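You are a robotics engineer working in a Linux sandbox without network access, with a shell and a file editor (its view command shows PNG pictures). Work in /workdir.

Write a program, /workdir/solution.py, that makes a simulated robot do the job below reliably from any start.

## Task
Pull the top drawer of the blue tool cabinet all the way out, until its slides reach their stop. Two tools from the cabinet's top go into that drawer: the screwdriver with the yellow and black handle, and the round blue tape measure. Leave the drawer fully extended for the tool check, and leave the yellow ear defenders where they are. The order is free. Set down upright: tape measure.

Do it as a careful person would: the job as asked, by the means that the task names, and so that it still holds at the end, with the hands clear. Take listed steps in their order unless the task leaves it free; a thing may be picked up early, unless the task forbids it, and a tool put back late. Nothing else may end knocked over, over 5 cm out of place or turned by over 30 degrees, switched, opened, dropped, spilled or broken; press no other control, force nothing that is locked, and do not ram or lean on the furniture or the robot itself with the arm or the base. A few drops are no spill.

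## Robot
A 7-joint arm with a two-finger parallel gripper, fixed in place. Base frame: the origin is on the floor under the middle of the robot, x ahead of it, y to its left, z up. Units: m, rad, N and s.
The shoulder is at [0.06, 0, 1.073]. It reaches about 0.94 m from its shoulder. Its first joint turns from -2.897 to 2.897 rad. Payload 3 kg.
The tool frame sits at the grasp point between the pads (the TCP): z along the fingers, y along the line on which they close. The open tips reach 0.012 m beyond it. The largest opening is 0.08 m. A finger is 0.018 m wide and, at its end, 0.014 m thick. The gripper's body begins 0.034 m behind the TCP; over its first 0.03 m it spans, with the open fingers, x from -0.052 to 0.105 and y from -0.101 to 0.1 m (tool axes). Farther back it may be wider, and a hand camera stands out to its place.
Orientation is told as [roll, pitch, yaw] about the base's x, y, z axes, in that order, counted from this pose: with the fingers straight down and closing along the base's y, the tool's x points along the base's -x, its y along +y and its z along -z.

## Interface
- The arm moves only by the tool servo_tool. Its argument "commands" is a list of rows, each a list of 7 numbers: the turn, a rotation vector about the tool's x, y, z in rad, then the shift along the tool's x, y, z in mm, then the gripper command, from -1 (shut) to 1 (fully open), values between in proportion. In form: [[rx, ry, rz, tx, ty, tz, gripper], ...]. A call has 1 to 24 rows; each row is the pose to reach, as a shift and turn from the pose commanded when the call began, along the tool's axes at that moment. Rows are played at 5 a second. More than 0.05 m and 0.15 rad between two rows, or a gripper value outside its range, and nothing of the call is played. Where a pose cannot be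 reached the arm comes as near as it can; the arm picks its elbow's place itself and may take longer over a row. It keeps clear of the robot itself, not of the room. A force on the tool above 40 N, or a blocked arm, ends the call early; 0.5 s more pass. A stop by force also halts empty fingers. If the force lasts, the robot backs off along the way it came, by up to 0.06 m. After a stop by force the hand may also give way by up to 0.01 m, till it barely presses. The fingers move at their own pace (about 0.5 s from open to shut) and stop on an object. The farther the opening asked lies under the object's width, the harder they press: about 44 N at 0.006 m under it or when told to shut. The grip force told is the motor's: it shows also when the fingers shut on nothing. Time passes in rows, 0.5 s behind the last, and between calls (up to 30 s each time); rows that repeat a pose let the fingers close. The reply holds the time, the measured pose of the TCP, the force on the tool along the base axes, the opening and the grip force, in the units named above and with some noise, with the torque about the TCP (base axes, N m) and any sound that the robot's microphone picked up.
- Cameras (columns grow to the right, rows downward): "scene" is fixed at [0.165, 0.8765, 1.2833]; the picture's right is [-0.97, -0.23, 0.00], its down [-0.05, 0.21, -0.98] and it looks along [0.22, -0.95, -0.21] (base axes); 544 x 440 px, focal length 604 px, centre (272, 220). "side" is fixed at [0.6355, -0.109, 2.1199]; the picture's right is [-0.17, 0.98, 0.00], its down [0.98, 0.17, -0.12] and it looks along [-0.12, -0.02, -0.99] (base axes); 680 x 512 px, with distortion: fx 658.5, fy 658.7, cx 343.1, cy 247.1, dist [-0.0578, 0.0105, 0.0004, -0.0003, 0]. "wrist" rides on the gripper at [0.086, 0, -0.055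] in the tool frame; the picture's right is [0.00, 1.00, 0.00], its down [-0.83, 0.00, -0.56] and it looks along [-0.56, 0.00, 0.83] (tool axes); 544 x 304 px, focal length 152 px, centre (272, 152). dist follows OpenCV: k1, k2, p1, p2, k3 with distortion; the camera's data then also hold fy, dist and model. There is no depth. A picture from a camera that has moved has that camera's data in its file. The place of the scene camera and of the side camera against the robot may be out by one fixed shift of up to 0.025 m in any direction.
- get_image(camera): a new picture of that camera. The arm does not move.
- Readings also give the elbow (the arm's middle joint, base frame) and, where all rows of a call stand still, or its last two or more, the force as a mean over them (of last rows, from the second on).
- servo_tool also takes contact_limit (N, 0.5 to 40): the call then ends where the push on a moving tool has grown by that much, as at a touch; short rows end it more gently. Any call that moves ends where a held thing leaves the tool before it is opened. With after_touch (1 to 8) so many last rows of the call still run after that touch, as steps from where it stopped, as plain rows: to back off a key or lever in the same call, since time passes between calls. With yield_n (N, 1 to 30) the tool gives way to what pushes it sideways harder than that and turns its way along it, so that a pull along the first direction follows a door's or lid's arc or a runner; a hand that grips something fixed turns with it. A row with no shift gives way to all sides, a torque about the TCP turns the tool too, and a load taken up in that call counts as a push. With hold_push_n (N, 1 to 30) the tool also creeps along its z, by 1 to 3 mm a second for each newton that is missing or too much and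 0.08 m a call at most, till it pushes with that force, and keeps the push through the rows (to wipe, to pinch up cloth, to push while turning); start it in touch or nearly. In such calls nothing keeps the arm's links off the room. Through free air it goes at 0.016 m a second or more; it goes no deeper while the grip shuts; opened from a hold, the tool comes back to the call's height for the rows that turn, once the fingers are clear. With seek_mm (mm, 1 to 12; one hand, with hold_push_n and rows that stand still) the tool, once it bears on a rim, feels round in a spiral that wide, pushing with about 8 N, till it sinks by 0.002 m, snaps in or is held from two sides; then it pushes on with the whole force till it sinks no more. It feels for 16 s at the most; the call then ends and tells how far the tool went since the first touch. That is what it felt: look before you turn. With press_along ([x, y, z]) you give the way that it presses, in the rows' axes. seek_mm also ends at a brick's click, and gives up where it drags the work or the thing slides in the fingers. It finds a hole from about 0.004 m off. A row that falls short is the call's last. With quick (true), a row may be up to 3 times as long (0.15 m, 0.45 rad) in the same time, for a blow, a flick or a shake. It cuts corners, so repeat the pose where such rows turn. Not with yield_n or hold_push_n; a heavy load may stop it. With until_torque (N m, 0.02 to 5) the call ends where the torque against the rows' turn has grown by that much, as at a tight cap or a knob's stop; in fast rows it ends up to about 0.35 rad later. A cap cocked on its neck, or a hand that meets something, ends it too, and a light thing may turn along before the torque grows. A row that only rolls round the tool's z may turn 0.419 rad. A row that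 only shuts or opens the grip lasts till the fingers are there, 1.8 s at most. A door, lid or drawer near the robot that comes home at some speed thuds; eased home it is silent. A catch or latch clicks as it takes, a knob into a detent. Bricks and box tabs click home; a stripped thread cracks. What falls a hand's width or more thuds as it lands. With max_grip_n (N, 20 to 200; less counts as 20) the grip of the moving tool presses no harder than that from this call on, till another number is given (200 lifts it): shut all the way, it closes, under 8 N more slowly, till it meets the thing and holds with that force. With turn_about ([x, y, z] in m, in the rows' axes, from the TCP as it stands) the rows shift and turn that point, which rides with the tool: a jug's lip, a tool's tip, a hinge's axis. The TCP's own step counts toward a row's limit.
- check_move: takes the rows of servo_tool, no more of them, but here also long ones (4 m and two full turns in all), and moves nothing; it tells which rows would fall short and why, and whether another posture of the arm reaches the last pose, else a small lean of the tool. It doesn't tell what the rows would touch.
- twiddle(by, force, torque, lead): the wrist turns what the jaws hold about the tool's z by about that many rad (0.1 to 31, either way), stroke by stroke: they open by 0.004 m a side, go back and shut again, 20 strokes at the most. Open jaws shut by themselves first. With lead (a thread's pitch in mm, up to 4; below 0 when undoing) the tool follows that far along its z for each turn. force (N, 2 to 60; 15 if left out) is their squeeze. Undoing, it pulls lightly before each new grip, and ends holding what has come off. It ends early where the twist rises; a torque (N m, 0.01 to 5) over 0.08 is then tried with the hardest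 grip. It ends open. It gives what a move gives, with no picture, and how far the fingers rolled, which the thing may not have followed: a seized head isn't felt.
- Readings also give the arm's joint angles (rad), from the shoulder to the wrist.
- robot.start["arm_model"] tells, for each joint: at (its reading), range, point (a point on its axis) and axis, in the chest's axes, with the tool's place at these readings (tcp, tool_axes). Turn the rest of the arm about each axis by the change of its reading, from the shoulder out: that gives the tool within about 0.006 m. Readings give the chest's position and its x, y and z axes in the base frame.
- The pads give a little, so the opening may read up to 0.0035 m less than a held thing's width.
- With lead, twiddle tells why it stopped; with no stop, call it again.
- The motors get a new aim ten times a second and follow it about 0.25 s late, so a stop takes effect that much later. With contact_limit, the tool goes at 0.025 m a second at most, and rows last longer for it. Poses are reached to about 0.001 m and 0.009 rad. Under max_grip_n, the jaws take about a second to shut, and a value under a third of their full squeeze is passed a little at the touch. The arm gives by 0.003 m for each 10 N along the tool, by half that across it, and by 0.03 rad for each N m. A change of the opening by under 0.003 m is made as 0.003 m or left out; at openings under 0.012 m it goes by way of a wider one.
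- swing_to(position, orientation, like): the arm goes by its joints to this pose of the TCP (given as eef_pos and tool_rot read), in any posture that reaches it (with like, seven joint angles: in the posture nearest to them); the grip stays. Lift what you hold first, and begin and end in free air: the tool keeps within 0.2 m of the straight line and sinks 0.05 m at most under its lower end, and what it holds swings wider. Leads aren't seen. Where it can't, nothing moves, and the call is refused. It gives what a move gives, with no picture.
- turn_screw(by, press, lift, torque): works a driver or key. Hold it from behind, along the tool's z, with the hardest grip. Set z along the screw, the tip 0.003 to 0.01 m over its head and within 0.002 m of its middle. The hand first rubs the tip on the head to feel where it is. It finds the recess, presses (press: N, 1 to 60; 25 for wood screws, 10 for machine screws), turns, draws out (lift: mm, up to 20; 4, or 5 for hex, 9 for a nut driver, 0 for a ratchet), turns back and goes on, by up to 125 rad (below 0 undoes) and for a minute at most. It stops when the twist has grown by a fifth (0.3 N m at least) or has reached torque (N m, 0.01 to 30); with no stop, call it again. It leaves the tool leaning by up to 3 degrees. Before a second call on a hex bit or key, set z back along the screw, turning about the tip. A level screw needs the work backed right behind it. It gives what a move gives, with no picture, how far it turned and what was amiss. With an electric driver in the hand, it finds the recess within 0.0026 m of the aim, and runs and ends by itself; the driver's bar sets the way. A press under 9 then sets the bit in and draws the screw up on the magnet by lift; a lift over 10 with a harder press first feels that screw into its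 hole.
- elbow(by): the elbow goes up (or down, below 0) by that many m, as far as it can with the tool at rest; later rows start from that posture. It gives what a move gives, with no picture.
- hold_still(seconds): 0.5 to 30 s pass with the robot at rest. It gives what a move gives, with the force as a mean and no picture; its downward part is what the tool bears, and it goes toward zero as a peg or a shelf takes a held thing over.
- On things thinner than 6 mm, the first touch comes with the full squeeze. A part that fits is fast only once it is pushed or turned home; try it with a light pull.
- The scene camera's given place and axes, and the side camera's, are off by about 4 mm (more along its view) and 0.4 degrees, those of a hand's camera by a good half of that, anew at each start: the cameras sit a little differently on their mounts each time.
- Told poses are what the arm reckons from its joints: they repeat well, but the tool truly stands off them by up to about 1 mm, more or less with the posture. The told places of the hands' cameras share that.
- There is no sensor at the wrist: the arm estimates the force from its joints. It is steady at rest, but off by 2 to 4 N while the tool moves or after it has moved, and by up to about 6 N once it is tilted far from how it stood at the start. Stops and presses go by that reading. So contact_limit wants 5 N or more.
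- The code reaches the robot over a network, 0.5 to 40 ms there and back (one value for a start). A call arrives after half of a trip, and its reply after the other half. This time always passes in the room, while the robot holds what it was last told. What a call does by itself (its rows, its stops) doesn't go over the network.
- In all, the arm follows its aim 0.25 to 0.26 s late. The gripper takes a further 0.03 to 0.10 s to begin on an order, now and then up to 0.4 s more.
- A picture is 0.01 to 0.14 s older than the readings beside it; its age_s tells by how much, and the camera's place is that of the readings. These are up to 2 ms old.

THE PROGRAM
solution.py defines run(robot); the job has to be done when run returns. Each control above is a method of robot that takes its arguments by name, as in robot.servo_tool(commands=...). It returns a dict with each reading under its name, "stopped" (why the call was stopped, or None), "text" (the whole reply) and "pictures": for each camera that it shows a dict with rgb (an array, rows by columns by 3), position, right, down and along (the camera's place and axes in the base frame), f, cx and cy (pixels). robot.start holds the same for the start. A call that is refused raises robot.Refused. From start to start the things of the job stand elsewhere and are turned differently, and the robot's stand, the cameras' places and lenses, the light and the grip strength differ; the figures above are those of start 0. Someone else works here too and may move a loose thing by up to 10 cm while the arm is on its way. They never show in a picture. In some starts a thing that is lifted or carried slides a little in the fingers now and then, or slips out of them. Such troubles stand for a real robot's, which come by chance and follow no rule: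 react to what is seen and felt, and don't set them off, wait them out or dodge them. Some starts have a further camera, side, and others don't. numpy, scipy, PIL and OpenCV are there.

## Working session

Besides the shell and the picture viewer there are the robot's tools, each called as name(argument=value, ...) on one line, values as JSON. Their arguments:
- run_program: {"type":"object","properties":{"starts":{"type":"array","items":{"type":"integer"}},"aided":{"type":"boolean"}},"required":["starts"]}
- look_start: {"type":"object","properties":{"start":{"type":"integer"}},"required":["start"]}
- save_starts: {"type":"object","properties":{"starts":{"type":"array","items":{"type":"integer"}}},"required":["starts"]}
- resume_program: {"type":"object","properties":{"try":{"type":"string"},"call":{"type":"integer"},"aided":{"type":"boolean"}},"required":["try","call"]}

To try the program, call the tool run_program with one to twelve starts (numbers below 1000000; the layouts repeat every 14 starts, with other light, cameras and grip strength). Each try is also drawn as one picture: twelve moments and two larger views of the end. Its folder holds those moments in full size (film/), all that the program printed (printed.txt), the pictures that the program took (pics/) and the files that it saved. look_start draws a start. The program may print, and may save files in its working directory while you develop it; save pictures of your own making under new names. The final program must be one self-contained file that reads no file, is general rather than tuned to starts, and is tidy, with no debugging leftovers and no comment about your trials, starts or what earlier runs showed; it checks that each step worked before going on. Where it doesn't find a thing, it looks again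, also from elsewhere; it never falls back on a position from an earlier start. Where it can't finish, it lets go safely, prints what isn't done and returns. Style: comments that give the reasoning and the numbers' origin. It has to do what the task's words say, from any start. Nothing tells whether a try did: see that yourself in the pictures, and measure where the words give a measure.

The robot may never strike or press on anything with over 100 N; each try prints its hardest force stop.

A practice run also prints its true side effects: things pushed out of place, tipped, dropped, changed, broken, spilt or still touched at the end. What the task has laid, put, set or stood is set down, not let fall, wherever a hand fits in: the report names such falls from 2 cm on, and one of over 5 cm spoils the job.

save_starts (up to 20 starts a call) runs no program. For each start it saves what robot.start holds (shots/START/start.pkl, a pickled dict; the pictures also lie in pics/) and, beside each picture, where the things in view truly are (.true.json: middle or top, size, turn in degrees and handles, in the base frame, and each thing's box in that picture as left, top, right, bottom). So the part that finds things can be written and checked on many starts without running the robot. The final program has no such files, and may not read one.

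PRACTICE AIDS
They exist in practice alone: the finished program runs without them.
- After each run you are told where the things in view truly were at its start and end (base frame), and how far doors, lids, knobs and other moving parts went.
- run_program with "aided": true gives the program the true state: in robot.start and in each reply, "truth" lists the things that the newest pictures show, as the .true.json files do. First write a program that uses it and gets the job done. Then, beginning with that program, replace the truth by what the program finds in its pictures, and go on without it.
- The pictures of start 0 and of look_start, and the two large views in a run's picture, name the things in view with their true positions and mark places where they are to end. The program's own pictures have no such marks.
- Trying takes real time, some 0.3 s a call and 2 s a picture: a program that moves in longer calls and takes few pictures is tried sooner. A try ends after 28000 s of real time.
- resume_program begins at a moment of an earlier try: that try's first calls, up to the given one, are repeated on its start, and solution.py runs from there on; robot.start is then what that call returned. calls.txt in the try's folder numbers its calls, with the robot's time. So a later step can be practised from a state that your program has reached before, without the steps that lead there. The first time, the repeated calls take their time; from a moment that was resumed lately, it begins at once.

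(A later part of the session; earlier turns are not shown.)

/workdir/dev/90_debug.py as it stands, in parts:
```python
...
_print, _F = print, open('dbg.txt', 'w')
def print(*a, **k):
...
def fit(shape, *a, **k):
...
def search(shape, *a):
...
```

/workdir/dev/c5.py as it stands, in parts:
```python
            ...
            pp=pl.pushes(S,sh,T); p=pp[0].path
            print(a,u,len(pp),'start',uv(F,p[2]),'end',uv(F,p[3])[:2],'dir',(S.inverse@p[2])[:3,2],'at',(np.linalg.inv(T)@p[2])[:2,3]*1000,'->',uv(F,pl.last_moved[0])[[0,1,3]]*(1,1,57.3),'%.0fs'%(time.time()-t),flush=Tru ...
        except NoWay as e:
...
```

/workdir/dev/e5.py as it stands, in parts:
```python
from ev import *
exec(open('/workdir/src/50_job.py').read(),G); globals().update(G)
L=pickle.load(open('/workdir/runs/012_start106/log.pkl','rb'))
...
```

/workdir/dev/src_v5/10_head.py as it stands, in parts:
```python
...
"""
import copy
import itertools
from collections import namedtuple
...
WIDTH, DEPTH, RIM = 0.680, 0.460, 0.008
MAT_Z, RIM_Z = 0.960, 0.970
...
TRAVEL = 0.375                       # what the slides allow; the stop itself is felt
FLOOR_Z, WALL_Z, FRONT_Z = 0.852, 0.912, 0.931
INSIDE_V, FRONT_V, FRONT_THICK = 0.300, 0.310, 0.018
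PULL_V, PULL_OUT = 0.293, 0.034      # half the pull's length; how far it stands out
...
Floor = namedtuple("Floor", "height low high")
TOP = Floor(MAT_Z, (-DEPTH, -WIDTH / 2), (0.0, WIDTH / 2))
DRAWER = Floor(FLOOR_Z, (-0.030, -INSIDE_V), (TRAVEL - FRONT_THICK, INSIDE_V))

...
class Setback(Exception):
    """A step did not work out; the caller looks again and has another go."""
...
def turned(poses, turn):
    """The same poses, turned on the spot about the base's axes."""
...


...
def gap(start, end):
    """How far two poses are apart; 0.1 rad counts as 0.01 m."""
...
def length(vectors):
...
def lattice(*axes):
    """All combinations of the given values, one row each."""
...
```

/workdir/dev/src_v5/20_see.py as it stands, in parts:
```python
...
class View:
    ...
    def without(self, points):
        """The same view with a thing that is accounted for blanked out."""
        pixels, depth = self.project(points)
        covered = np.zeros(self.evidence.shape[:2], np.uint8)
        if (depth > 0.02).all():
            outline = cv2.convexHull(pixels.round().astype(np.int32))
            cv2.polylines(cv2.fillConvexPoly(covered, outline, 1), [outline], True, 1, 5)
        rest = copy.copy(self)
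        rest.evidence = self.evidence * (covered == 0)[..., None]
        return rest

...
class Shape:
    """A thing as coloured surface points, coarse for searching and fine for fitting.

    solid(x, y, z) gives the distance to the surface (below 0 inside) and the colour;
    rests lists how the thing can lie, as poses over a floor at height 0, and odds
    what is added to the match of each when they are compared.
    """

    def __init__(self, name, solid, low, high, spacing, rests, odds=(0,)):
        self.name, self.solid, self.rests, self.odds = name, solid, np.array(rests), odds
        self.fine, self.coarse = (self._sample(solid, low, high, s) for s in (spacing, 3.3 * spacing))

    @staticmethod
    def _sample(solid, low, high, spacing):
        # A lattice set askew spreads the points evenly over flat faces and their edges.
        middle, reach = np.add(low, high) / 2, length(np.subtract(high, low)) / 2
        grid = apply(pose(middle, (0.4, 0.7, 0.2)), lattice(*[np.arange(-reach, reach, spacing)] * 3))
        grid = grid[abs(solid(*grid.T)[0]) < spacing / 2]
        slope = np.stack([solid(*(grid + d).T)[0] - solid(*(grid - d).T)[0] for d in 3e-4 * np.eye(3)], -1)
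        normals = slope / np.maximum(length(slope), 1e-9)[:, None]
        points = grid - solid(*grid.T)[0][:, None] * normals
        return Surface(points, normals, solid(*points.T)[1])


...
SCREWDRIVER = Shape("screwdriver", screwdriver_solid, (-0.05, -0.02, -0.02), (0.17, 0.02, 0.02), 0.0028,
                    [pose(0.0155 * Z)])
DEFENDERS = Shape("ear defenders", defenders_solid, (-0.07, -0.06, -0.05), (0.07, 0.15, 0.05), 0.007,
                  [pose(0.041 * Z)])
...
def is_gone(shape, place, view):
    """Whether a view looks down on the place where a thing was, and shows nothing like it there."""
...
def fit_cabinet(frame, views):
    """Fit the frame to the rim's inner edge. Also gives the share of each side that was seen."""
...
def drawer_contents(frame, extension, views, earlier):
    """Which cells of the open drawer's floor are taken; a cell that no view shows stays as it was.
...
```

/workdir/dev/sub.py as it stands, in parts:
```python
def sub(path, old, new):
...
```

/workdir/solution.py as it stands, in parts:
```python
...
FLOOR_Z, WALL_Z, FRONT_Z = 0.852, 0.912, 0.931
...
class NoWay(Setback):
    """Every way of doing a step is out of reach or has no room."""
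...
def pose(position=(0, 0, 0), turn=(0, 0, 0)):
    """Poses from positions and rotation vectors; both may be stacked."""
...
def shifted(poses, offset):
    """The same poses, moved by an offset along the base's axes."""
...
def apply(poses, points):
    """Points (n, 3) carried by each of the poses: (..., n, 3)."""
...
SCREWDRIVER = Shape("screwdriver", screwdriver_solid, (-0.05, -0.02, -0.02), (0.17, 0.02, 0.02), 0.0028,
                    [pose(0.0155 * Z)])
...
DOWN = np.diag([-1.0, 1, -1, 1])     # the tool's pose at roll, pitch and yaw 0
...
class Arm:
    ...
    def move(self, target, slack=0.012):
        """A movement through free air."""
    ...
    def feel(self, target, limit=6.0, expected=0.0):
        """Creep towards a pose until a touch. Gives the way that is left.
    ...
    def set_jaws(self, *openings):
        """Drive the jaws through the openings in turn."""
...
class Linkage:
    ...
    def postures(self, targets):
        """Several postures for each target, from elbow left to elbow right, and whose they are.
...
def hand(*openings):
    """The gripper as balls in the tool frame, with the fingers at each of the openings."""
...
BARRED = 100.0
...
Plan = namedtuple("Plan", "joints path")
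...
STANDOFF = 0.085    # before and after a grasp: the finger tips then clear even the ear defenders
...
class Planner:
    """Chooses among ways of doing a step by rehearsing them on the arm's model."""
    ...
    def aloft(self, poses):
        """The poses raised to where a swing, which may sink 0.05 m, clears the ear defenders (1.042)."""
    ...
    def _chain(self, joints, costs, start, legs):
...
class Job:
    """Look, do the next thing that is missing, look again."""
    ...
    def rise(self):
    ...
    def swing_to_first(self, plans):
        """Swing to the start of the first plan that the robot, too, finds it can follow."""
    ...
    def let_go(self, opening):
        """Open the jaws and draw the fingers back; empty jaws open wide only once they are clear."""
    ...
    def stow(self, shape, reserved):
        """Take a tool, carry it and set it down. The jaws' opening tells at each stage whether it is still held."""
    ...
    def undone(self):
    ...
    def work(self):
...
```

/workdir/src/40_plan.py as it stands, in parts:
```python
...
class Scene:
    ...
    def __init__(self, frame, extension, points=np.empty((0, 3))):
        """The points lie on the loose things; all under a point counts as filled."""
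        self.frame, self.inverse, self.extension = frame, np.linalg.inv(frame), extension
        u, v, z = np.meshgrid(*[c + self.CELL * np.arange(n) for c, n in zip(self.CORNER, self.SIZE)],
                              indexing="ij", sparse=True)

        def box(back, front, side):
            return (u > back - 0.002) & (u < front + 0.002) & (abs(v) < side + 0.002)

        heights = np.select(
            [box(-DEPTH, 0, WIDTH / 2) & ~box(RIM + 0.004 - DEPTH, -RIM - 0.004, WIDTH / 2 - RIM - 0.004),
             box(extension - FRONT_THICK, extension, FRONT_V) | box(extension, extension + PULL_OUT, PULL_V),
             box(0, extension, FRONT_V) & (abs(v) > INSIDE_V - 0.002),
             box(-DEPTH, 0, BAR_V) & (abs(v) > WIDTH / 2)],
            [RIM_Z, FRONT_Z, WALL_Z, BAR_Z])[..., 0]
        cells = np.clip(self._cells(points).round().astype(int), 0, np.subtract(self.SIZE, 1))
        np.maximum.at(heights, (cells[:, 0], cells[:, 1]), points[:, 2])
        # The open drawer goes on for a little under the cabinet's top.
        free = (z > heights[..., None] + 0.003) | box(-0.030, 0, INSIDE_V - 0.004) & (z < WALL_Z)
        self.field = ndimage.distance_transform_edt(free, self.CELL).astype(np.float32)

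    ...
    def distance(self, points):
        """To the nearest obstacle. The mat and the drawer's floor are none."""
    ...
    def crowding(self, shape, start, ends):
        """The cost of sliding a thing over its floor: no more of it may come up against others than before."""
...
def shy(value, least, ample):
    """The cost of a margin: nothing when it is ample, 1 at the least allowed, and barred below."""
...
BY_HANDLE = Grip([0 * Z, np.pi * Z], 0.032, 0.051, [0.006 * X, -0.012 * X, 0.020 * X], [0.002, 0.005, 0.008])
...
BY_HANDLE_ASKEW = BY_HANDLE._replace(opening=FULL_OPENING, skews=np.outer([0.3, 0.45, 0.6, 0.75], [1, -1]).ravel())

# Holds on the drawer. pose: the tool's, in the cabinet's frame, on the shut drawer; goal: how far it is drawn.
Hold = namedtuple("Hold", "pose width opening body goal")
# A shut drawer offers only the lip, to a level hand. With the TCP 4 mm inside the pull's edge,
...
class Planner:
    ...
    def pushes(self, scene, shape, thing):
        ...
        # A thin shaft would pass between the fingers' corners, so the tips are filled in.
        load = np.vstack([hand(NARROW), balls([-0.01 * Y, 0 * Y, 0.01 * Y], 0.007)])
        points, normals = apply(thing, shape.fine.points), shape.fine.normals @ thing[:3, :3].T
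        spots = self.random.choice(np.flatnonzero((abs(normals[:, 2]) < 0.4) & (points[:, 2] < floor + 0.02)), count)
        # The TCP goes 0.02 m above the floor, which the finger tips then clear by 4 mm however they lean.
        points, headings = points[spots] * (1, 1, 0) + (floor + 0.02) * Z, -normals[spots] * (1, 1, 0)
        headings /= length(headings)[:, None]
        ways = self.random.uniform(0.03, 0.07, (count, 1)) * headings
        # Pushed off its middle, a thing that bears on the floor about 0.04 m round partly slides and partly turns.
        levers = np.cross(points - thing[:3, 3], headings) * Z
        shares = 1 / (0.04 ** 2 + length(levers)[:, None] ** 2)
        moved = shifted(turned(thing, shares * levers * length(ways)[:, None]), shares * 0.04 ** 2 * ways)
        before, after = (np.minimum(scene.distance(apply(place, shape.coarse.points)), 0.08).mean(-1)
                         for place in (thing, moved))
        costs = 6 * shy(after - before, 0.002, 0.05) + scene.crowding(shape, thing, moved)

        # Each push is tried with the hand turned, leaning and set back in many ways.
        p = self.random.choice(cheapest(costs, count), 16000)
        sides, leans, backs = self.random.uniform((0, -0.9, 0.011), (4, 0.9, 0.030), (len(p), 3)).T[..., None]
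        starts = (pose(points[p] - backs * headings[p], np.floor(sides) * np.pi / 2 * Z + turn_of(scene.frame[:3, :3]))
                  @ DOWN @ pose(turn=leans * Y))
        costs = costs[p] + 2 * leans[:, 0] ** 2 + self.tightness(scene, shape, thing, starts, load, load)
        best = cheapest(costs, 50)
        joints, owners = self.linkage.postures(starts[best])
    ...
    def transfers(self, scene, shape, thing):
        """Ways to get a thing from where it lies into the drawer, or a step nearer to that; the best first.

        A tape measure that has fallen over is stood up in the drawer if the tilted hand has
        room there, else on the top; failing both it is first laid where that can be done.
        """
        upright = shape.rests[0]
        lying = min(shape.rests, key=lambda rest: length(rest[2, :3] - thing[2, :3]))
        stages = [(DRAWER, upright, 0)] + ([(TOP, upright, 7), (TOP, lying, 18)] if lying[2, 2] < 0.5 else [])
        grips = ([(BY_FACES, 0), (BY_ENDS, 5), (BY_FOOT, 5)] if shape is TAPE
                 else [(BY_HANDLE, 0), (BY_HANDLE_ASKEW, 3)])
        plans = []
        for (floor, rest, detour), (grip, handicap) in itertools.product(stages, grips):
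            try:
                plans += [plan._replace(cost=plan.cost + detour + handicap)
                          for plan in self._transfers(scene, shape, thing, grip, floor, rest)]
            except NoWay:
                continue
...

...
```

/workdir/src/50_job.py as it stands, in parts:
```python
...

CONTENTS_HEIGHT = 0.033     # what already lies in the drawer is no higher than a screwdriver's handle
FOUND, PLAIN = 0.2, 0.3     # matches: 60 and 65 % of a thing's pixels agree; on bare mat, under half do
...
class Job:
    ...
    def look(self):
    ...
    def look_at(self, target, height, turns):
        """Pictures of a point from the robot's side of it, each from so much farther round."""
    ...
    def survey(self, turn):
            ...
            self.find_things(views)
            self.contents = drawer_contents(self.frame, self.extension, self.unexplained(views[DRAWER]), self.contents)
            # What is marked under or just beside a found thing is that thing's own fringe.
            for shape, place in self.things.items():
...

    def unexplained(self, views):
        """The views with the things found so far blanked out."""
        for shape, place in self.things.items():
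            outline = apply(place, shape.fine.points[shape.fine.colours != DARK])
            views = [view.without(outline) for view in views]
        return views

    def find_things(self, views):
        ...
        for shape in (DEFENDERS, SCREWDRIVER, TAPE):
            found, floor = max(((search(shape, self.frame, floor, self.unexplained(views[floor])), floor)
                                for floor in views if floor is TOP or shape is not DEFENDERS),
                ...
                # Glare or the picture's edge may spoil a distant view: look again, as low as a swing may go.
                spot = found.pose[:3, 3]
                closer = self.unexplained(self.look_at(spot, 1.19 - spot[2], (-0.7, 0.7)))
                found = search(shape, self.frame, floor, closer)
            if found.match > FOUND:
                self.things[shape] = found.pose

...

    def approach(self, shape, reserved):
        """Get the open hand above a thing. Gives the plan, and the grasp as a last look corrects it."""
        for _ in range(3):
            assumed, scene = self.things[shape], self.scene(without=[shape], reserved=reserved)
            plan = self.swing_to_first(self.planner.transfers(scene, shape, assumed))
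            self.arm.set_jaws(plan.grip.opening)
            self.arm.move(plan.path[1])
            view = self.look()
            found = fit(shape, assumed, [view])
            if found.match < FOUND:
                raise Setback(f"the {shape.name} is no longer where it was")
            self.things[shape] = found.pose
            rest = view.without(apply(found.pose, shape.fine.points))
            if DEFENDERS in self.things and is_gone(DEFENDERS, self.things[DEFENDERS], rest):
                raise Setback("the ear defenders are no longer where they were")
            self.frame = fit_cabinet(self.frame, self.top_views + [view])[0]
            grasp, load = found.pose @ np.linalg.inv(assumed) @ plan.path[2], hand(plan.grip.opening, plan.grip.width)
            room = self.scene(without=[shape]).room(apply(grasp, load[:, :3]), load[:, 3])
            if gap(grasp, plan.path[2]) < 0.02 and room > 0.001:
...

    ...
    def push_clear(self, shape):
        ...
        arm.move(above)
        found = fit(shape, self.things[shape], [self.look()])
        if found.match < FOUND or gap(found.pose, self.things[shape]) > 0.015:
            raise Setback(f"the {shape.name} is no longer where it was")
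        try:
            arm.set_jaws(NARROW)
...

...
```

resume_program(try="033_start2042", call=111)

```text
start 2042: the program crashed; ended at 227 s after 0 calls; force stops 0; side effects: shop flat screwdriver was dropped, not set down; picture: runs/034_start2042/film.png
truly, at the start (base frame, m): top tool cabinet drawer middle [0.35, -0.621, 0.872], slid to 0.0 (shut 0.0, open 0.375); flat screwdriver middle [0.182, -0.661, 0.975], turned 65.0 degrees; tape measure middle [0.197, -0.837, 0.993], turned 4.0 degrees
truly, at the end (base frame, m): top tool cabinet drawer middle [0.35, -0.246, 0.872], slid to 0.3748 (shut 0.0, open 0.375); flat screwdriver middle [0.449, -0.341, 0.859], turned 157.0 degrees; top tool cabinet drawer inside top [0.35, -0.336, 0.852], turned -180.0 degrees; tape measure middle [0.609, -0.356, 0.886], turned 90.0 degrees; cross screwdriver middle [0.25, -0.396, 0.867], turned 0.0 degrees; cross screwdriver middle [0.25, -0.326, 0.867], turned 0.0 degrees; cross screwdriver middle [0.25, -0.256, 0.867], turned 0.0 degrees; second tool cabinet drawer middle [0.35, -0.621, 0.779], slid to 0.0 (shut 0.0, open 0.375)
truly, parts that move: top tool cabinet drawer slides from 0 (shut) to 375 (open) mm: 0 at the start, 0 to 374.8 on the way, 374.8 at the end; second tool cabinet drawer slides from 0 (shut) to 375 (open) mm: 0 at the start, 0 to 0 on the way, 0 at the end; third tool cabinet drawer slides from 0 (shut) to 375 (open) mm: 0 at the start, 0 to 0 on the way, 0 at the end; fourth tool cabinet drawer slides from 0 (shut) to 375 (open) mm: 0 at the start, 0 to 0 on the way, 0 at the end
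Traceback (most recent call last):
  File "solution.py", line 1477, in run
    try: _run(robot)
         ~~~~^^^^^^^
  File "solution.py", line 1407, in run
    job = Job(robot)
  File "solution.py", line 1433, in g
    r = f(self, *a, **k); after(self, r, *a, **k); return r
  File "solution.py", line 1086, in __init__
    picture, tool, opening = robot.start["pictures"]["wrist"], self.arm.tool, self.arm.opening
                             ~~~~~~~~~~~~~~~~~~~~~~~^^^^^^^^^
KeyError: 'wrist'
```

```bash
cd /workdir && cat > dev/93_push.py <<'EOF'

# ---- development: after the job, shove a tool up against the cabinet's face and let the job recover it
_goals0, _tr0 = Planner.goals, Planner.transfers
def _setup(job, rng):
    shape = SCREWDRIVER; arm = job.arm
    want = rng.choice([-1, 1]) * np.pi / 2
    def goals(s, sc, sh, fl, rs):
        p, c = _goals0(s, sc, sh, fl, rs); q = sc.inverse @ p
        k = (abs(q[:, 1, 0]) > 0.95) & (q[:, 0, 3] < 0.15)
        if not k.any(): raise NoWay('x')
        return p[k], 0 * c[k] + rng.random(k.sum()) + 2 * (q[k, 1, 0] * want < 0)
    Planner.goals = goals
    try: job.stow(shape, [])
    finally: Planner.goals = _goals0
    T = job.things[shape]; q = np.linalg.inv(job.frame) @ T
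    at = apply(q, np.array([[rng.uniform(0.005, 0.03), 0, 0]]))[0]
    target = rng.uniform(0.035, 0.065)
    scene = job.scene(without=[shape]); load = hand(0.03)
    best = []
    for side, lean in ((np.pi, -0.2), (np.pi, -0.1), (np.pi, -0.3), (0, 0.6), (0, 0.8)):
        start = job.frame @ pose((at[0] + 0.035, at[1], FLOOR_Z + 0.02), side * Z) @ DOWN @ pose(turn=lean * Y)
        end = shifted(start, (target + 0.026 - at[0] - 0.035) * job.frame[:3, 0])
        above = start @ pose(-STANDOFF * Z); hover = job.planner.aloft(above)
        joints, o = job.linkage.postures(hover[None]); n = len(o); r = lambda x: np.repeat(x[None], n, 0)
        c = job.planner._chain(joints, 0, r(hover), [(scene, r(e), load) for e in (above, start, end)])[1]
        best += [(c[i], Plan(joints[i], [hover, above, start, end])) for i in range(n) if c[i] < BARRED]
    _, above, start, end = job.swing_to_first([p for c, p in sorted(best, key=lambda x: x[0])]).path
    arm.set_jaws(0.03); arm.move(above); arm.feel(start); arm.feel(end); job.let_go(0.03)
    job.put_down.discard(shape)
    print('SETUP pushed to', target)
def run(robot):
    job = Job(robot); job.work(); job.find_cabinet = lambda: None
    rng = np.random.default_rng(int(abs(job.frame[0, 3]) * 1e7))
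    for k in range(3):
        try: _setup(job, rng)
        except Setback as e: print('SETUP failed', e)
        job.work(); _print(k, job.undone())
        if job.undone(): break
    job.rise()
EOF
cat src/*.py dev/90_debug.py dev/93_push.py > solution.py
```

```text
(no output)
```

run_program(starts=[2040,2041,2046,2049])

```text
start 2040: the program ran to its end; ended at 588 s after 297 calls; force stops 0; side effects: none; picture: runs/035_start2040/film.png
truly, at the start (base frame, m): top tool cabinet drawer middle [0.671, 0.35, 0.872], slid to 0.0 (shut 0.0, open 0.375); flat screwdriver middle [0.697, 0.315, 0.975], turned 15.0 degrees; tape measure middle [0.871, 0.214, 0.993], turned 126.0 degrees; ear defenders middle [0.724, 0.5, 1.001], turned 20.0 degrees; second tool cabinet drawer middle [0.671, 0.35, 0.779], slid to 0.0 (shut 0.0, open 0.375)
truly, at the end (base frame, m): top tool cabinet drawer middle [0.296, 0.35, 0.872], slid to 0.3749 (shut 0.0, open 0.375); flat screwdriver middle [0.345, 0.508, 0.867], turned 163.0 degrees; top tool cabinet drawer inside top [0.386, 0.35, 0.852], turned -90.0 degrees; tape measure middle [0.479, 0.589, 0.886], turned -180.0 degrees; ear defenders middle [0.724, 0.5, 1.001], turned 20.0 degrees
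truly, parts that move: top tool cabinet drawer slides from 0 (shut) to 375 (open) mm: 0 at the start, 0 to 375 on the way, 374.9 at the end; second tool cabinet drawer slides from 0 (shut) to 375 (open) mm: 0 at the start, 0 to 0 on the way, 0 at the end; third tool cabinet drawer slides from 0 (shut) to 375 (open) mm: 0 at the start, 0 to 0 on the way, 0 at the end; fourth tool cabinet drawer slides from 0 (shut) to 375 (open) mm: 0 at the start, 0 to 0 on the way, 0 at the end
0 []
1 []
2 []

start 2041: the program ran to its end; ended at 710 s after 361 calls; force stops 0; side effects: none; picture: runs/035_start2041/film.png
truly, at the start (base frame, m): top tool cabinet drawer middle [0.722, 0.126, 0.872], slid to 0.0 (shut 0.0, open 0.375); flat screwdriver middle [0.671, 0.142, 0.975], turned -148.0 degrees; tape measure middle [0.745, -0.183, 0.993], turned 93.0 degrees
truly, at the end (base frame, m): top tool cabinet drawer middle [0.457, 0.391, 0.872], slid to 0.3749 (shut 0.0, open 0.375); flat screwdriver middle [0.595, 0.417, 0.867], turned 134.0 degrees; top tool cabinet drawer inside top [0.521, 0.328, 0.852], turned -135.0 degrees; tape measure middle [0.49, 0.139, 0.886], turned 135.0 degrees; ear defenders middle [0.924, 0.136, 1.001], turned -25.0 degrees
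truly, parts that move: top tool cabinet drawer slides from 0 (shut) to 375 (open) mm: 0 at the start, 0 to 375 on the way, 374.9 at the end; second tool cabinet drawer slides from 0 (shut) to 375 (open) mm: 0 at the start, 0 to 0 on the way, 0 at the end; third tool cabinet drawer slides from 0 (shut) to 375 (open) mm: 0 at the start, 0 to 0 on the way, 0 at the end; fourth tool cabinet drawer slides from 0 (shut) to 375 (open) mm: 0 at the start, 0 to 0 on the way, 0 at the end
0 []
1 []
2 []

start 2046: the program ran to its end; ended at 532 s after 270 calls; force stops 0; side effects: none; picture: runs/035_start2046/film.png
truly, at the start (base frame, m): top tool cabinet drawer middle [0.722, -0.227, 0.872], slid to 0.0 (shut 0.0, open 0.375); flat screwdriver middle [0.704, -0.467, 0.975], turned 61.0 degrees; tape measure middle [0.678, -0.179, 0.993], turned -28.0 degrees
truly, at the end (base frame, m): top tool cabinet drawer middle [0.457, 0.038, 0.872], slid to 0.3749 (shut 0.0, open 0.375); flat screwdriver middle [0.631, 0.097, 0.867], turned 60.0 degrees; top tool cabinet drawer inside top [0.521, -0.026, 0.852], turned -135.0 degrees; tape measure middle [0.619, -0.063, 0.886], turned -41.0 degrees; ear defenders middle [0.929, -0.16, 1.001], turned -25.0 degrees; cross screwdriver middle [0.492, -0.139, 0.867], turned 45.0 degrees
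truly, parts that move: top tool cabinet drawer slides from 0 (shut) to 375 (open) mm: 0 at the start, 0 to 375 on the way, 374.9 at the end; second tool cabinet drawer slides from 0 (shut) to 375 (open) mm: 0 at the start, 0 to 0 on the way, 0 at the end; third tool cabinet drawer slides from 0 (shut) to 375 (open) mm: 0 at the start, 0 to 0 on the way, 0 at the end; fourth tool cabinet drawer slides from 0 (shut) to 375 (open) mm: 0 at the start, 0 to 0 on the way, 0 at the end
0 []
1 []
2 []

start 2049: the program crashed; ended at 821 s after 560 calls; force stops 0; side effects: none; picture: runs/035_start2049/film.png
truly, at the start (base frame, m): top tool cabinet drawer middle [0.671, 0.3, 0.872], slid to 0.0 (shut 0.0, open 0.375); flat screwdriver middle [0.777, 0.054, 0.975], turned 27.0 degrees; tape measure middle [0.605, 0.228, 0.993], turned -72.0 degrees
truly, at the end (base frame, m): top tool cabinet drawer middle [0.296, 0.3, 0.872], slid to 0.3748 (shut 0.0, open 0.375); flat screwdriver middle [0.479, 0.44, 0.867], turned 178.0 degrees; top tool cabinet drawer inside top [0.386, 0.3, 0.852], turned -90.0 degrees; tape measure middle [0.256, 0.345, 0.886], turned 15.0 degrees; cross screwdriver middle [0.446, 0.2, 0.867], turned 90.0 degrees
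truly, parts that move: top tool cabinet drawer slides from 0 (shut) to 375 (open) mm: 0 at the start, 0 to 375 on the way, 374.8 at the end; second tool cabinet drawer slides from 0 (shut) to 375 (open) mm: 0 at the start, 0 to 0 on the way, 0 at the end; third tool cabinet drawer slides from 0 (shut) to 375 (open) mm: 0 at the start, 0 to 0 on the way, 0 at the end; fourth tool cabinet drawer slides from 0 (shut) to 375 (open) mm: 0 at the start, 0 to 0 on the way, 0 at the end
Traceback (most recent call last):
  File "solution.py", line 1515, in run
    job.work(); _print(k, job.undone())
    ~~~~~~~~^^
  File "solution.py", line 1403, in work
    self.survey(0.0)
    ~~~~~~~~~~~^^^^^
  File "solution.py", line 1433, in g
    r = f(self, *a, **k); after(self, r, *a, **k); return r
  File "solution.py", line 1167, in survey
    self.find_things(views)
    ~~~~~~~~~~~~~~~~^^^^^^^
  File "solution.py", line 1433, in g
    r = f(self, *a, **k); after(self, r, *a, **k); return r
  File "solution.py", line 1191, in find_things
    closer = self.unexplained(self.look_at(spot, 1.19 - spot[2], (-0.7, 0.7)))
                              ~~~~~~~~~~~~^^^^^^^^^^^^^^^^^^^^^^^^^^^^^^^^^^^
  File "solution.py", line 1133, in look_at
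    self.swing_to_first(self.planner.viewpoints(scene, target, height, np.arctan2(y, x) + turn))
                        ~~~~~~~~~~~~~~~~~~~~~~~^^^^^^^^^^^^^^^^^^^^^^^^^^^^^^^^^^^^^^^^^^^^^^^^
  File "solution.py", line 876, in viewpoints
    best = cheapest(costs, 100)
  File "solution.py", line 754, in cheapest
    raise NoWay("the arm has no way to get there")
<run_path>.NoWay: the arm has no way to get there
```

```bash
cd /workdir && for s in 2040 2041 2046 2049; do echo == $s; awk '/SETUP/{p=1} p' runs/035_start$s/dbg.txt | grep -E "SETUP|push|approach|Setback|search|shut" | cut -c1-250 | head -32; done
```

```text
== 2040
SETUP failed the arm has no way to get there
    search ['ear  0.62', 'scre 0.65', 'scre -0.03', 'tape 0.39', 'tape -0.18 LYING']
  #176 approach screwdriver [0.389 0.454 0.867] corr [1.653 3.151 0.   ] -0.9 dir [ 0.  0. -1.] at [ 6. -0.  2.] lift 0.04 w 0.032 cost 1.8 tilt 0/0 from [0.1503, -0.106, 0.8675, -1.307] goal [0.135, -0.075, 0.8675, -1.5747]
  #179 shut 0.033
SETUP pushed to 0.037108039111978464
    search ['ear  0.62', 'scre 0.56', 'scre 0.03', 'tape 0.40', 'tape -0.23']
  #219 approach screwdriver [0.346 0.482 0.867] corr [1.782 1.26  0.   ] 0.9 dir [ 0.  0. -1.] at [6. 0. 2.] lift 0.11 w 0.032 cost 3.0 tilt 0/0 from [0.1932, -0.134, 0.8675, -1.6755] goal [0.18, -0.105, 0.8675, -1.0504]
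  #222 shut 0.0293
    search ['ear  0.60', 'scre 0.61', 'scre 0.03', 'tape 0.39', 'tape -0.23']
  #248 approach screwdriver [0.358 0.455 0.867] corr [0.121 2.884 0.   ] -1.3 dir [ 0.  0. -1.] at [6. 0. 2.] lift 0.04 w 0.032 cost 1.7 tilt 0/0 from [0.1806, -0.1066, 0.8675, -1.0556] goal [0.12, -0.075, 0.8675, -1.5733]
  #251 shut 0.0293
SETUP failed the arm did not get where it was sent (stopped in row 6: the held thing left the tool; the commanded pose is now the measured one)
    search ['ear  0.63', 'scre 0.66', 'scre -0.05', 'tape 0.37', 'tape -0.23']
  #275 approach screwdriver [0.432 0.438 0.867] corr [1.01  2.217 0.   ] -0.4 dir [-0.5   -0.104 -0.86 ] at [10.     0.829  6.878] lift 0.04 w 0.032 cost 5.7 tilt 31/30 from [0.1076, -0.0893, 0.8675, -1.2749] goal [0.1351, -0.1499, 0.8675, -0.2649]
  #278 shut 0.0333
    search ['ear  0.62', 'scre 0.75', 'scre 0.03', 'tape 0.38', 'tape -0.23']
== 2041
SETUP pushed to 0.045968760539150756
    search ['ear  0.51', 'scre 0.79', 'scre -0.03', 'tape 0.51', 'tape -0.11 ONEND']
  #156 approach screwdriver [0.657 0.356 0.867] corr [-1.965  2.094  0.   ] -2.7 dir [-0.131  0.    -0.991] at [6.653 0.    4.957] lift 0.04 w 0.032 cost 2.0 tilt 8/8 from [0.0788, -0.121, 0.8675, -0.0342] goal [0.135, -0.135, 0.8675, 0.5207]
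  #159 shut 0.0329
    search ['ear  0.49', 'scre 0.79', 'scre -0.01', 'tape 0.55', 'tape -0.13 ONEND']
  #184 approach screwdriver [0.626 0.404 0.867] corr [-2.128 -0.086  0.   ] -2.2 dir [ 0.  0. -1.] at [6. 0. 2.] lift 0.04 w 0.032 cost 2.0 tilt 0/0 from [0.1345, -0.1339, 0.8675, 0.5069] goal [0.15, -0.18, 0.8675, 1.306]
  #187 shut 0.0329
SETUP pushed to 0.049981749361337466
    search ['ear  0.51', 'scre 0.72', 'scre -0.04', 'tape 0.53', 'tape -0.13 ONEND']
  push screwdriver [0.0399, -0.1832, 0.8675, 1.3388] 48 start [0.0562, -0.0482, 0.872, -0.0] end [0.1152, -0.0621, 0.872, -0.0] at [135.204  15.112   4.5  ] dir [-0.209  0.    -0.978]
    search ['ear  0.49', 'scre 0.76', 'scre -0.04', 'tape 0.52', 'tape -0.08']
  #246 approach screwdriver [0.728 0.34  0.867] corr [-4.909  2.631  0.   ] -3.6 dir [-0.354  0.368 -0.86 ] at [22.833 -2.943  6.878] lift 0.06 w 0.032 cost 18.2 tilt 31/30 from [0.0168, -0.1604, 0.8675, 0.5947] goal [0.12, -0.18, 0.8675, 0.5204]
  #249 shut 0.0292
Setback: the arm did not get where it was sent (stopped in row 6: the held thing left the tool; the commanded pose is now the measured one); looking again.
    search ['ear  0.50', 'scre 0.79', 'scre -0.01', 'tape 0.53', 'tape -0.13 ONEND']
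  #272 approach screwdriver [0.702 0.359 0.867] corr [-1.299  0.991  0.   ] -3.6 dir [-0.259  0.    -0.966] at [21.294  0.     4.83 ] lift 0.06 w 0.032 cost 3.2 tilt 15/15 from [0.0485, -0.1556, 0.8675, 0.02] goal [0.105, -0.165, 0.8675, 0.2583]
  #275 shut 0.0311
    search ['ear  0.51', 'scre 0.79', 'scre -0.05', 'tape 0.55', 'tape -0.12 ONEND']
  #301 approach screwdriver [0.668 0.405 0.867] corr [-2.326  0.632  0.   ] -3.1 dir [-0.131  0.    -0.991] at [ 6.653 -0.     4.957] lift 0.04 w 0.032 cost 2.3 tilt 8/8 from [0.105, -0.1644, 0.8675, 0.2567] goal [0.135, -0.18, 0.8675, 1.3058]
  #304 shut 0.0329
SETUP pushed to 0.051371073940842976
    search ['ear  0.50', 'scre 0.81', 'scre -0.04', 'tape 0.55', 'tape -0.12 ONEND']
  #339 approach screwdriver [0.659 0.361 0.867] corr [-2.211 -0.014  0.   ] -3.6 dir [-0.131  0.    -0.991] at [ 6.653 -0.     4.957] lift 0.04 w 0.032 cost 1.9 tilt 8/8 from [0.0805, -0.1261, 0.8675, -0.0183] goal [0.105, -0.12, 0.8675, -0.0027]
  #342 shut 0.0329
    search ['ear  0.51', 'scre 0.79', 'scre -0.04', 'tape 0.52', 'tape -0.12 ONEND']
== 2046
SETUP failed the arm has no way to get there
    search ['ear  0.57', 'scre 0.60', 'scre -0.00', 'tape 0.49', 'tape 0.01 LYING']
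  #147 approach screwdriver [0.613 0.057 0.867] corr [-0.789  1.477  0.   ] -1.3 dir [-0.259 -0.    -0.966] at [7.294 0.    4.83 ] lift 0.06 w 0.032 cost 2.8 tilt 15/15 from [0.1501, -0.1203, 0.8675, -1.3138] goal [0.135, -0.105, 0.8675, -1.5658]
  #150 shut 0.0326
SETUP pushed to 0.06004611690105004
    search ['ear  0.58', 'scre 0.38', 'scre 0.01', 'tape 0.38', 'tape 0.00']
  push screwdriver [0.0504, -0.1076, 0.8675, -1.4332] 15 start [0.0311, -0.1807, 0.872, -0.0] end [0.1258, -0.1676, 0.872, -0.0] at [ 69.818 -29.055   4.5  ] dir [-0.518  0.    -0.856]
    search ['ear  0.58', 'scre 0.76', 'scre -0.00', 'tape 0.50', 'tape 0.01 LYING']
  #219 approach screwdriver [0.623 0.019 0.867] corr [-0.308  2.44   0.   ] -0.9 dir [-0.131  0.    -0.991] at [20.653  0.     4.957] lift 0.11 w 0.032 cost 5.3 tilt 8/8 from [0.1163, -0.1003, 0.8675, -0.9761] goal [0.1501, -0.1799, 0.8675, 0.5282]
  #222 shut 0.0313
    search ['ear  0.58', 'scre 0.76', 'scre -0.00', 'tape 0.54', 'tape 0.01 LYING']
  #248 approach screwdriver [0.652 0.099 0.867] corr [-3.707  1.728  0.   ] -1.3 dir [-0.259 -0.    -0.966] at [7.294 0.    4.83 ] lift 0.04 w 0.032 cost 2.4 tilt 15/15 from [0.1521, -0.1776, 0.8675, 0.5224] goal [0.15, -0.105, 0.8675, -1.3043]
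  #251 shut 0.0326
SETUP failed the arm has no way to get there
    search ['ear  0.57', 'scre 0.63', 'scre 0.00', 'tape 0.56', 'tape 0.00 LYING']
== 2049
SETUP pushed to 0.03776752177981109
    search ['ear  0.51', 'scre 0.71', 'scre 0.01', 'tape 0.44', 'tape -0.10']
  push screwdriver [0.0256, -0.0938, 0.8675, -1.2495] 17 start [0.0382, -0.184, 0.872, -0.0] end [0.1086, -0.1605, 0.872, -0.0] at [ 89.556 -16.582   4.5  ] dir [-0.359  0.    -0.933]
Setback: the arm has no way to get there; looking again.
Setback: the arm has no way to get there; looking again.
Setback: the arm has no way to get there; looking again.
Setback: the arm has no way to get there; looking again.
    search ['ear  0.52', 'scre -0.10', 'scre 0.00', 'ear  0.51', 'scre -0.03', 'scre 0.00', 'ear  0.51', 'scre -0.01', 'scre 0.00', 'ear  0.50', 'scre -0.02', 'scre 0.01', 'ear  0.48', 'scre 0.01', 'scre 0.00', 'scre 0.01', 'tape 0.44', 'tape -0.10']
    search ['ear  0.57', 'scre 0.09', 'scre 0.04', 'scre -0.00', 'tape 0.44', 'tape -0.02 ONEND']
Setback: the arm has no way to get there; looking again.
Setback: the arm has no way to get there; looking again.
Setback: the arm has no way to get there; looking again.
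Setback: the arm has no way to get there; looking again.
Setback: the arm has no way to get there; looking again.
Setback: the arm has no way to get there; looking again.
Setback: the arm has no way to get there; looking again.
Setback: the arm has no way to get there; looking again.
Setback: the arm has no way to get there; looking again.
Setback: the arm has no way to get there; looking again.
Setback: the arm has no way to get there; looking again.
Setback: the arm has no way to get there; looking again.
Setback: the arm has no way to get there; looking again.
Setback: the arm has no way to get there; looking again.
Setback: the arm has no way to get there; looking again.
Setback: the arm has no way to get there; looking again.
Setback: the arm has no way to get there; looking again.
```

```bash
cd /workdir && cat > /tmp/e.py <<'EOF'
import sys,re; sys.path.insert(0, 'dev')
from sub import sub
sub('src/10_head.py', "DRAWER = Floor(FLOOR_Z, (-0.030, -INSIDE_V), (TRAVEL - FRONT_THICK, INSIDE_V))", "DRAWER = Floor(FLOOR_Z, (-RECESS, -INSIDE_V), (TRAVEL - FRONT_THICK, INSIDE_V))")
sub('src/10_head.py', """FLOOR_Z, WALL_Z, FRONT_Z = 0.852, 0.912, 0.931
""", """RECESS = 0.049                       # so much of the drawer then stays under the top
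FLOOR_Z, WALL_Z, FRONT_Z = 0.852, 0.912, 0.931
""")
sub('src/40_plan.py', """        # The open drawer goes on for a little under the cabinet's top.
        free = (z > heights[..., None] + 0.003) | box(-0.030, 0, INSIDE_V - 0.004) & (z < WALL_Z)
""", """        free = (z > heights[..., None] + 0.003) | box(-RECESS, 0, INSIDE_V - 0.004) & (z < WALL_Z)
""")
sub('src/20_see.py', """        if (depth > 0.02).all():
            outline = cv2.convexHull(pixels.round().astype(np.int32))
""", """        if (depth > 0.02).any():
            outline = cv2.convexHull(pixels[depth > 0.02].round().astype(np.int32))
""")
sub('src/20_see.py', """    rests lists how the thing can lie, as poses over a floor at height 0, and odds
    what is added to the match of each when they are compared.
    \"\"\"

    def __init__(self, name, solid, low, high, spacing, rests, odds=(0,)):
        self.name, self.solid, self.rests, self.odds = name, solid, np.array(rests), odds
""", """    rests lists how the thing can lie, as poses over a floor at height 0, and odds
    what is added to the match of each when they are compared. pivot is its centre of weight.
    \"\"\"

    def __init__(self, name, solid, low, high, spacing, rests, odds=(0,), pivot=0 * X):
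        self.name, self.solid, self.rests, self.odds, self.pivot = name, solid, np.array(rests), odds, pivot
""")
sub('src/20_see.py', "                    [pose(0.0155 * Z)])", "                    [pose(0.0155 * Z)], pivot=0.044 * X)")
sub('src/40_plan.py', """        # Pushed off its middle, a thing that bears on the floor about 0.04 m round partly slides and partly turns.
        levers = np.cross(points - thing[:3, 3], headings) * Z
        shares = 1 / (0.04 ** 2 + length(levers)[:, None] ** 2)
        moved = shifted(turned(thing, shares * levers * length(ways)[:, None]), shares * 0.04 ** 2 * ways)
        before, after = (np.minimum(scene.distance(apply(place, shape.coarse.points)), 0.08).mean(-1)
                         for place in (thing, moved))
        costs = 6 * shy(after - before, 0.002, 0.05) + scene.crowding(shape, thing, moved)
""", """        # A thing bears on the floor some 0.02 m round its pivot: pushed beside that, it turns more than it slides.
        pivot = thing @ pose(shape.pivot)
        levers = np.cross(points - pivot[:3, 3], headings) * Z
        shares = 1 / (0.02 ** 2 + length(levers)[:, None] ** 2)
        moved = shifted(turned(pivot, shares * levers * length(ways)[:, None]), shares * 0.02 ** 2 * ways)
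        moved = moved @ pose(-shape.pivot)
        # Its freest end counts too: the hand can lean in from there.
        before, after = (scene.distance(apply(place, shape.coarse.points)) for place in (thing, moved))
        gains = after.mean(-1) - before.mean() + (after.max(-1) - before.max()) / 2
        costs = 6 * shy(gains, 0.004, 0.08) + scene.crowding(shape, thing, moved)
""")
sub('src/40_plan.py', """
# Holds on the drawer.""", """# When it has rolled half under the cabinet's top, the collar may be all that is left to take.
BY_COLLAR = BY_HANDLE._replace(width=0.025, opening=0.062, middles=[SCREWDRIVER.pivot], skews=[0, 0.3, -0.3, 0.6, -0.6])

# Holds on the drawer.""")
sub('src/40_plan.py', "else [(BY_HANDLE, 0), (BY_HANDLE_ASKEW, 3)])", "else [(BY_HANDLE, 0), (BY_HANDLE_ASKEW, 3), (BY_COLLAR, 5)])")
sub('src/50_job.py', """    def unexplained(self, views):
        \"\"\"The views with the things found so far blanked out.\"\"\"
        for shape, place in self.things.items():
""", """    def past_top(self, view):
        \"\"\"The view with the cabinet's top blanked out: what that hides of the drawer says nothing either way.\"\"\"
        return view.without(apply(self.frame, TOP_SLAB))

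    def unexplained(self, views, floor):
        \"\"\"The views of a floor with the things found so far blanked out.\"\"\"
        views = views if floor is TOP else [self.past_top(view) for view in views]
        for shape, place in self.things.items():
""")
sub('src/50_job.py', """            self.contents = drawer_contents(self.frame, self.extension, self.unexplained(views[DRAWER]), self.contents)
""", """            rest = self.unexplained(views[DRAWER], DRAWER)
            self.contents = drawer_contents(self.frame, self.extension, rest, self.contents)
""")
sub('src/50_job.py', "self.unexplained(views[floor])), floor)", "self.unexplained(views[floor], floor)), floor)")
sub('src/50_job.py', """                spot = found.pose[:3, 3]
                closer = self.unexplained(self.look_at(spot, 1.19 - spot[2], (-0.7, 0.7)))
                found = search(shape, self.frame, floor, closer)
""", """                with contextlib.suppress(NoWay):
                    closer = self.look_at(found.pose[:3, 3], 1.19 - found.pose[2, 3], (-0.7, 0.7))
                    found = search(shape, self.frame, floor, self.unexplained(closer, floor))
""")
sub('src/10_head.py', "import copy\n", "import contextlib\nimport copy\n")
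sub('src/50_job.py', """CONTENTS_HEIGHT = 0.033 """, """TOP_SLAB = lattice(np.linspace(-DEPTH, 0, 12), np.linspace(-WIDTH / 2, WIDTH / 2, 18), [FRONT_Z + 0.004, RIM_Z])
CONTENTS_HEIGHT = 0.033 """)
sub('src/50_job.py', """            view = self.look()
            found = fit(shape, assumed, [view])
            if found.match < FOUND:
                raise Setback(f"the {shape.name} is no longer where it was")
            self.things[shape] = found.pose
            rest = view.without(apply(found.pose, shape.fine.points))
            if DEFENDERS in self.things and is_gone(DEFENDERS, self.things[DEFENDERS], rest):
                raise Setback("the ear defenders are no longer where they were")
            self.frame = fit_cabinet(self.frame, self.top_views + [view])[0]
            grasp, load = found.pose @ np.linalg.inv(assumed) @ plan.path[2], hand(plan.grip.opening, plan.grip.width)
""", """            grasp, load = self.last_look(shape) @ plan.path[2], hand(plan.grip.opening, plan.grip.width)
""")
sub('src/50_job.py', """            assumed, scene = self.things[shape], self.scene(without=[shape], reserved=reserved)
            plan = self.swing_to_first(self.planner.transfers(scene, shape, assumed))
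""", """            scene = self.scene(without=[shape], reserved=reserved)
            plan = self.swing_to_first(self.planner.transfers(scene, shape, self.things[shape]))
""")
sub('src/50_job.py', """    def approach(self, shape, reserved):
""", """    def last_look(self, shape):
        \"\"\"From just above a thing, see that nothing was moved meanwhile. Gives the correction to its pose.\"\"\"
        assumed, view = self.things[shape], self.look()
        found = fit(shape, assumed, [view if assumed[2, 3] > MAT_Z else self.past_top(view)])
        if found.match < FOUND:
            raise Setback(f"the {shape.name} is no longer where it was")
        self.things[shape] = found.pose
        rest = view.without(apply(found.pose, shape.fine.points))
        if DEFENDERS in self.things and is_gone(DEFENDERS, self.things[DEFENDERS], rest):
            raise Setback("the ear defenders are no longer where they were")
        self.frame = fit_cabinet(self.frame, self.top_views + [view])[0]
        return found.pose @ np.linalg.inv(assumed)

    def approach(self, shape, reserved):
""")
sub('src/50_job.py', """        found = fit(shape, self.things[shape], [self.look()])
        if found.match < FOUND or gap(found.pose, self.things[shape]) > 0.015:
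            raise Setback(f"the {shape.name} is no longer where it was")
""", """        if gap(self.last_look(shape) @ start, start) > 0.015:
            raise Setback(f"the {shape.name} has moved")
""")
EOF
python /tmp/e.py && cat src/*.py dev/90_debug.py dev/93_push.py > solution.py && cd dev && sed -i "s/,'->',uv(F,pl.last_moved\[0\])\[\[0,1,3\]\]\*(1,1,57.3)//" c5.py && python c5.py 12 -0.1 "(-105,-90,-75,-60)" "(0.02,0.03,0.04,0.05,0.065)"; python c5.py 12 -0.18 "(60,75,90,105)" "(0.02,0.03,0.04,0.05,0.065)"
```

```text
-105 0.02 NONE 1009
-105 0.03 NONE 1009
-105 0.04 NONE 1009
-105 0.05 NONE 1009
-105 0.065 16 start [ 0.06 -0.04  0.87  0.  ] end [ 0.11 -0.11] dir [-0.15  0.   -0.99] at [-59.43 -23.7 ] 1s
-90 0.02 NONE 1009
-90 0.03 NONE 1009
-90 0.04 NONE 1009
-90 0.05 1 start [ 0.06 -0.03  0.87  0.  ] end [ 0.06 -0.08] dir [-0.13  0.   -0.99] at [-72.13   7.18] 1s
-90 0.065 20 start [ 0.04 -0.13  0.87  0.  ] end [ 0.1  -0.12] dir [-0.39  0.   -0.92] at [ 34.48 -27.46] 1s
-75 0.02 NONE 1009
-75 0.03 NONE 1009
-75 0.04 2 start [ 0.04 -0.18  0.87  0.  ] end [ 0.1  -0.16] dir [-0.44  0.   -0.9 ] at [ 77.71 -16.67] 1s
-75 0.05 13 start [ 0.04 -0.16  0.87  0.  ] end [ 0.1  -0.13] dir [-0.38  0.   -0.92] at [ 50.9  -28.07] 1s
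-75 0.065 5 start [ 0.05 -0.16  0.87  0.  ] end [ 0.11 -0.13] dir [-0.27  0.   -0.96] at [ 52.5  -29.66] 1s
-60 0.02 1 start [ 0.04 -0.19  0.87  0.  ] end [ 0.11 -0.15] dir [-0.47  0.   -0.88] at [ 85.61 -24.43] 1s
-60 0.03 13 start [ 0.05 -0.18  0.87  0.  ] end [ 0.1  -0.15] dir [-0.36  0.   -0.93] at [ 77.71 -22.35] 1s
-60 0.04 28 start [ 0.04 -0.17  0.87  0.  ] end [ 0.08 -0.13] dir [-0.38  0.   -0.92] at [ 59.66 -32.03] 1s
-60 0.05 11 start [ 0.05 -0.16  0.87  0.  ] end [ 0.09 -0.13] dir [-0.34  0.   -0.94] at [ 53.43 -35.58] 1s
-60 0.065 NONE 1009
60 0.02 3 start [ 0.05 -0.09  0.87  0.  ] end [ 0.12 -0.12] dir [-0.19  0.   -0.98] at [97.45 19.18] 1s
60 0.03 8 start [ 0.06 -0.08  0.87  0.  ] end [ 0.13 -0.11] dir [-0.15  0.   -0.99] at [105.34  27.17] 1s
60 0.04 14 start [ 0.03 -0.12  0.87  0.  ] end [ 0.1  -0.17] dir [-0.48  0.   -0.88] at [49.74 34.81] 1s
60 0.05 28 start [ 0.05 -0.12  0.87  0.  ] end [ 0.1  -0.17] dir [-0.31  0.   -0.95] at [49.24 31.74] 1s
60 0.065 30 start [ 0.06 -0.13  0.87  0.  ] end [ 0.11 -0.16] dir [-0.18  0.   -0.98] at [40.48 30.88] 1s
75 0.02 NONE 1009
75 0.03 NONE 1009
75 0.04 1 start [ 0.03 -0.12  0.87  0.  ] end [ 0.1  -0.15] dir [-0.53  0.   -0.84] at [56.62 29.68] 1s
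75 0.05 6 start [ 0.04 -0.12  0.87  0.  ] end [ 0.11 -0.15] dir [-0.39  0.   -0.92] at [55.94 28.55] 1s
75 0.065 15 start [ 0.04 -0.14  0.87  0.  ] end [ 0.1  -0.15] dir [-0.38  0.   -0.93] at [34.38 32.6 ] 1s
90 0.02 NONE 1009
90 0.03 NONE 1009
90 0.04 NONE 1009
90 0.05 2 start [ 0.02 -0.14  0.87  0.  ] end [ 0.08 -0.14] dir [-0.57  0.   -0.82] at [38.08 30.86] 1s
90 0.065 16 start [ 0.03 -0.16  0.87  0.  ] end [ 0.09 -0.17] dir [-0.47  0.   -0.88] at [22.19 30.88] 1s
105 0.02 NONE 1009
105 0.03 NONE 1009
105 0.04 NONE 1009
105 0.05 NONE 1009
105 0.065 14 start [ 0.03 -0.18  0.87  0.  ] end [ 0.09 -0.17] dir [-0.46  0.   -0.89] at [ 5.49 33.36] 1s
```

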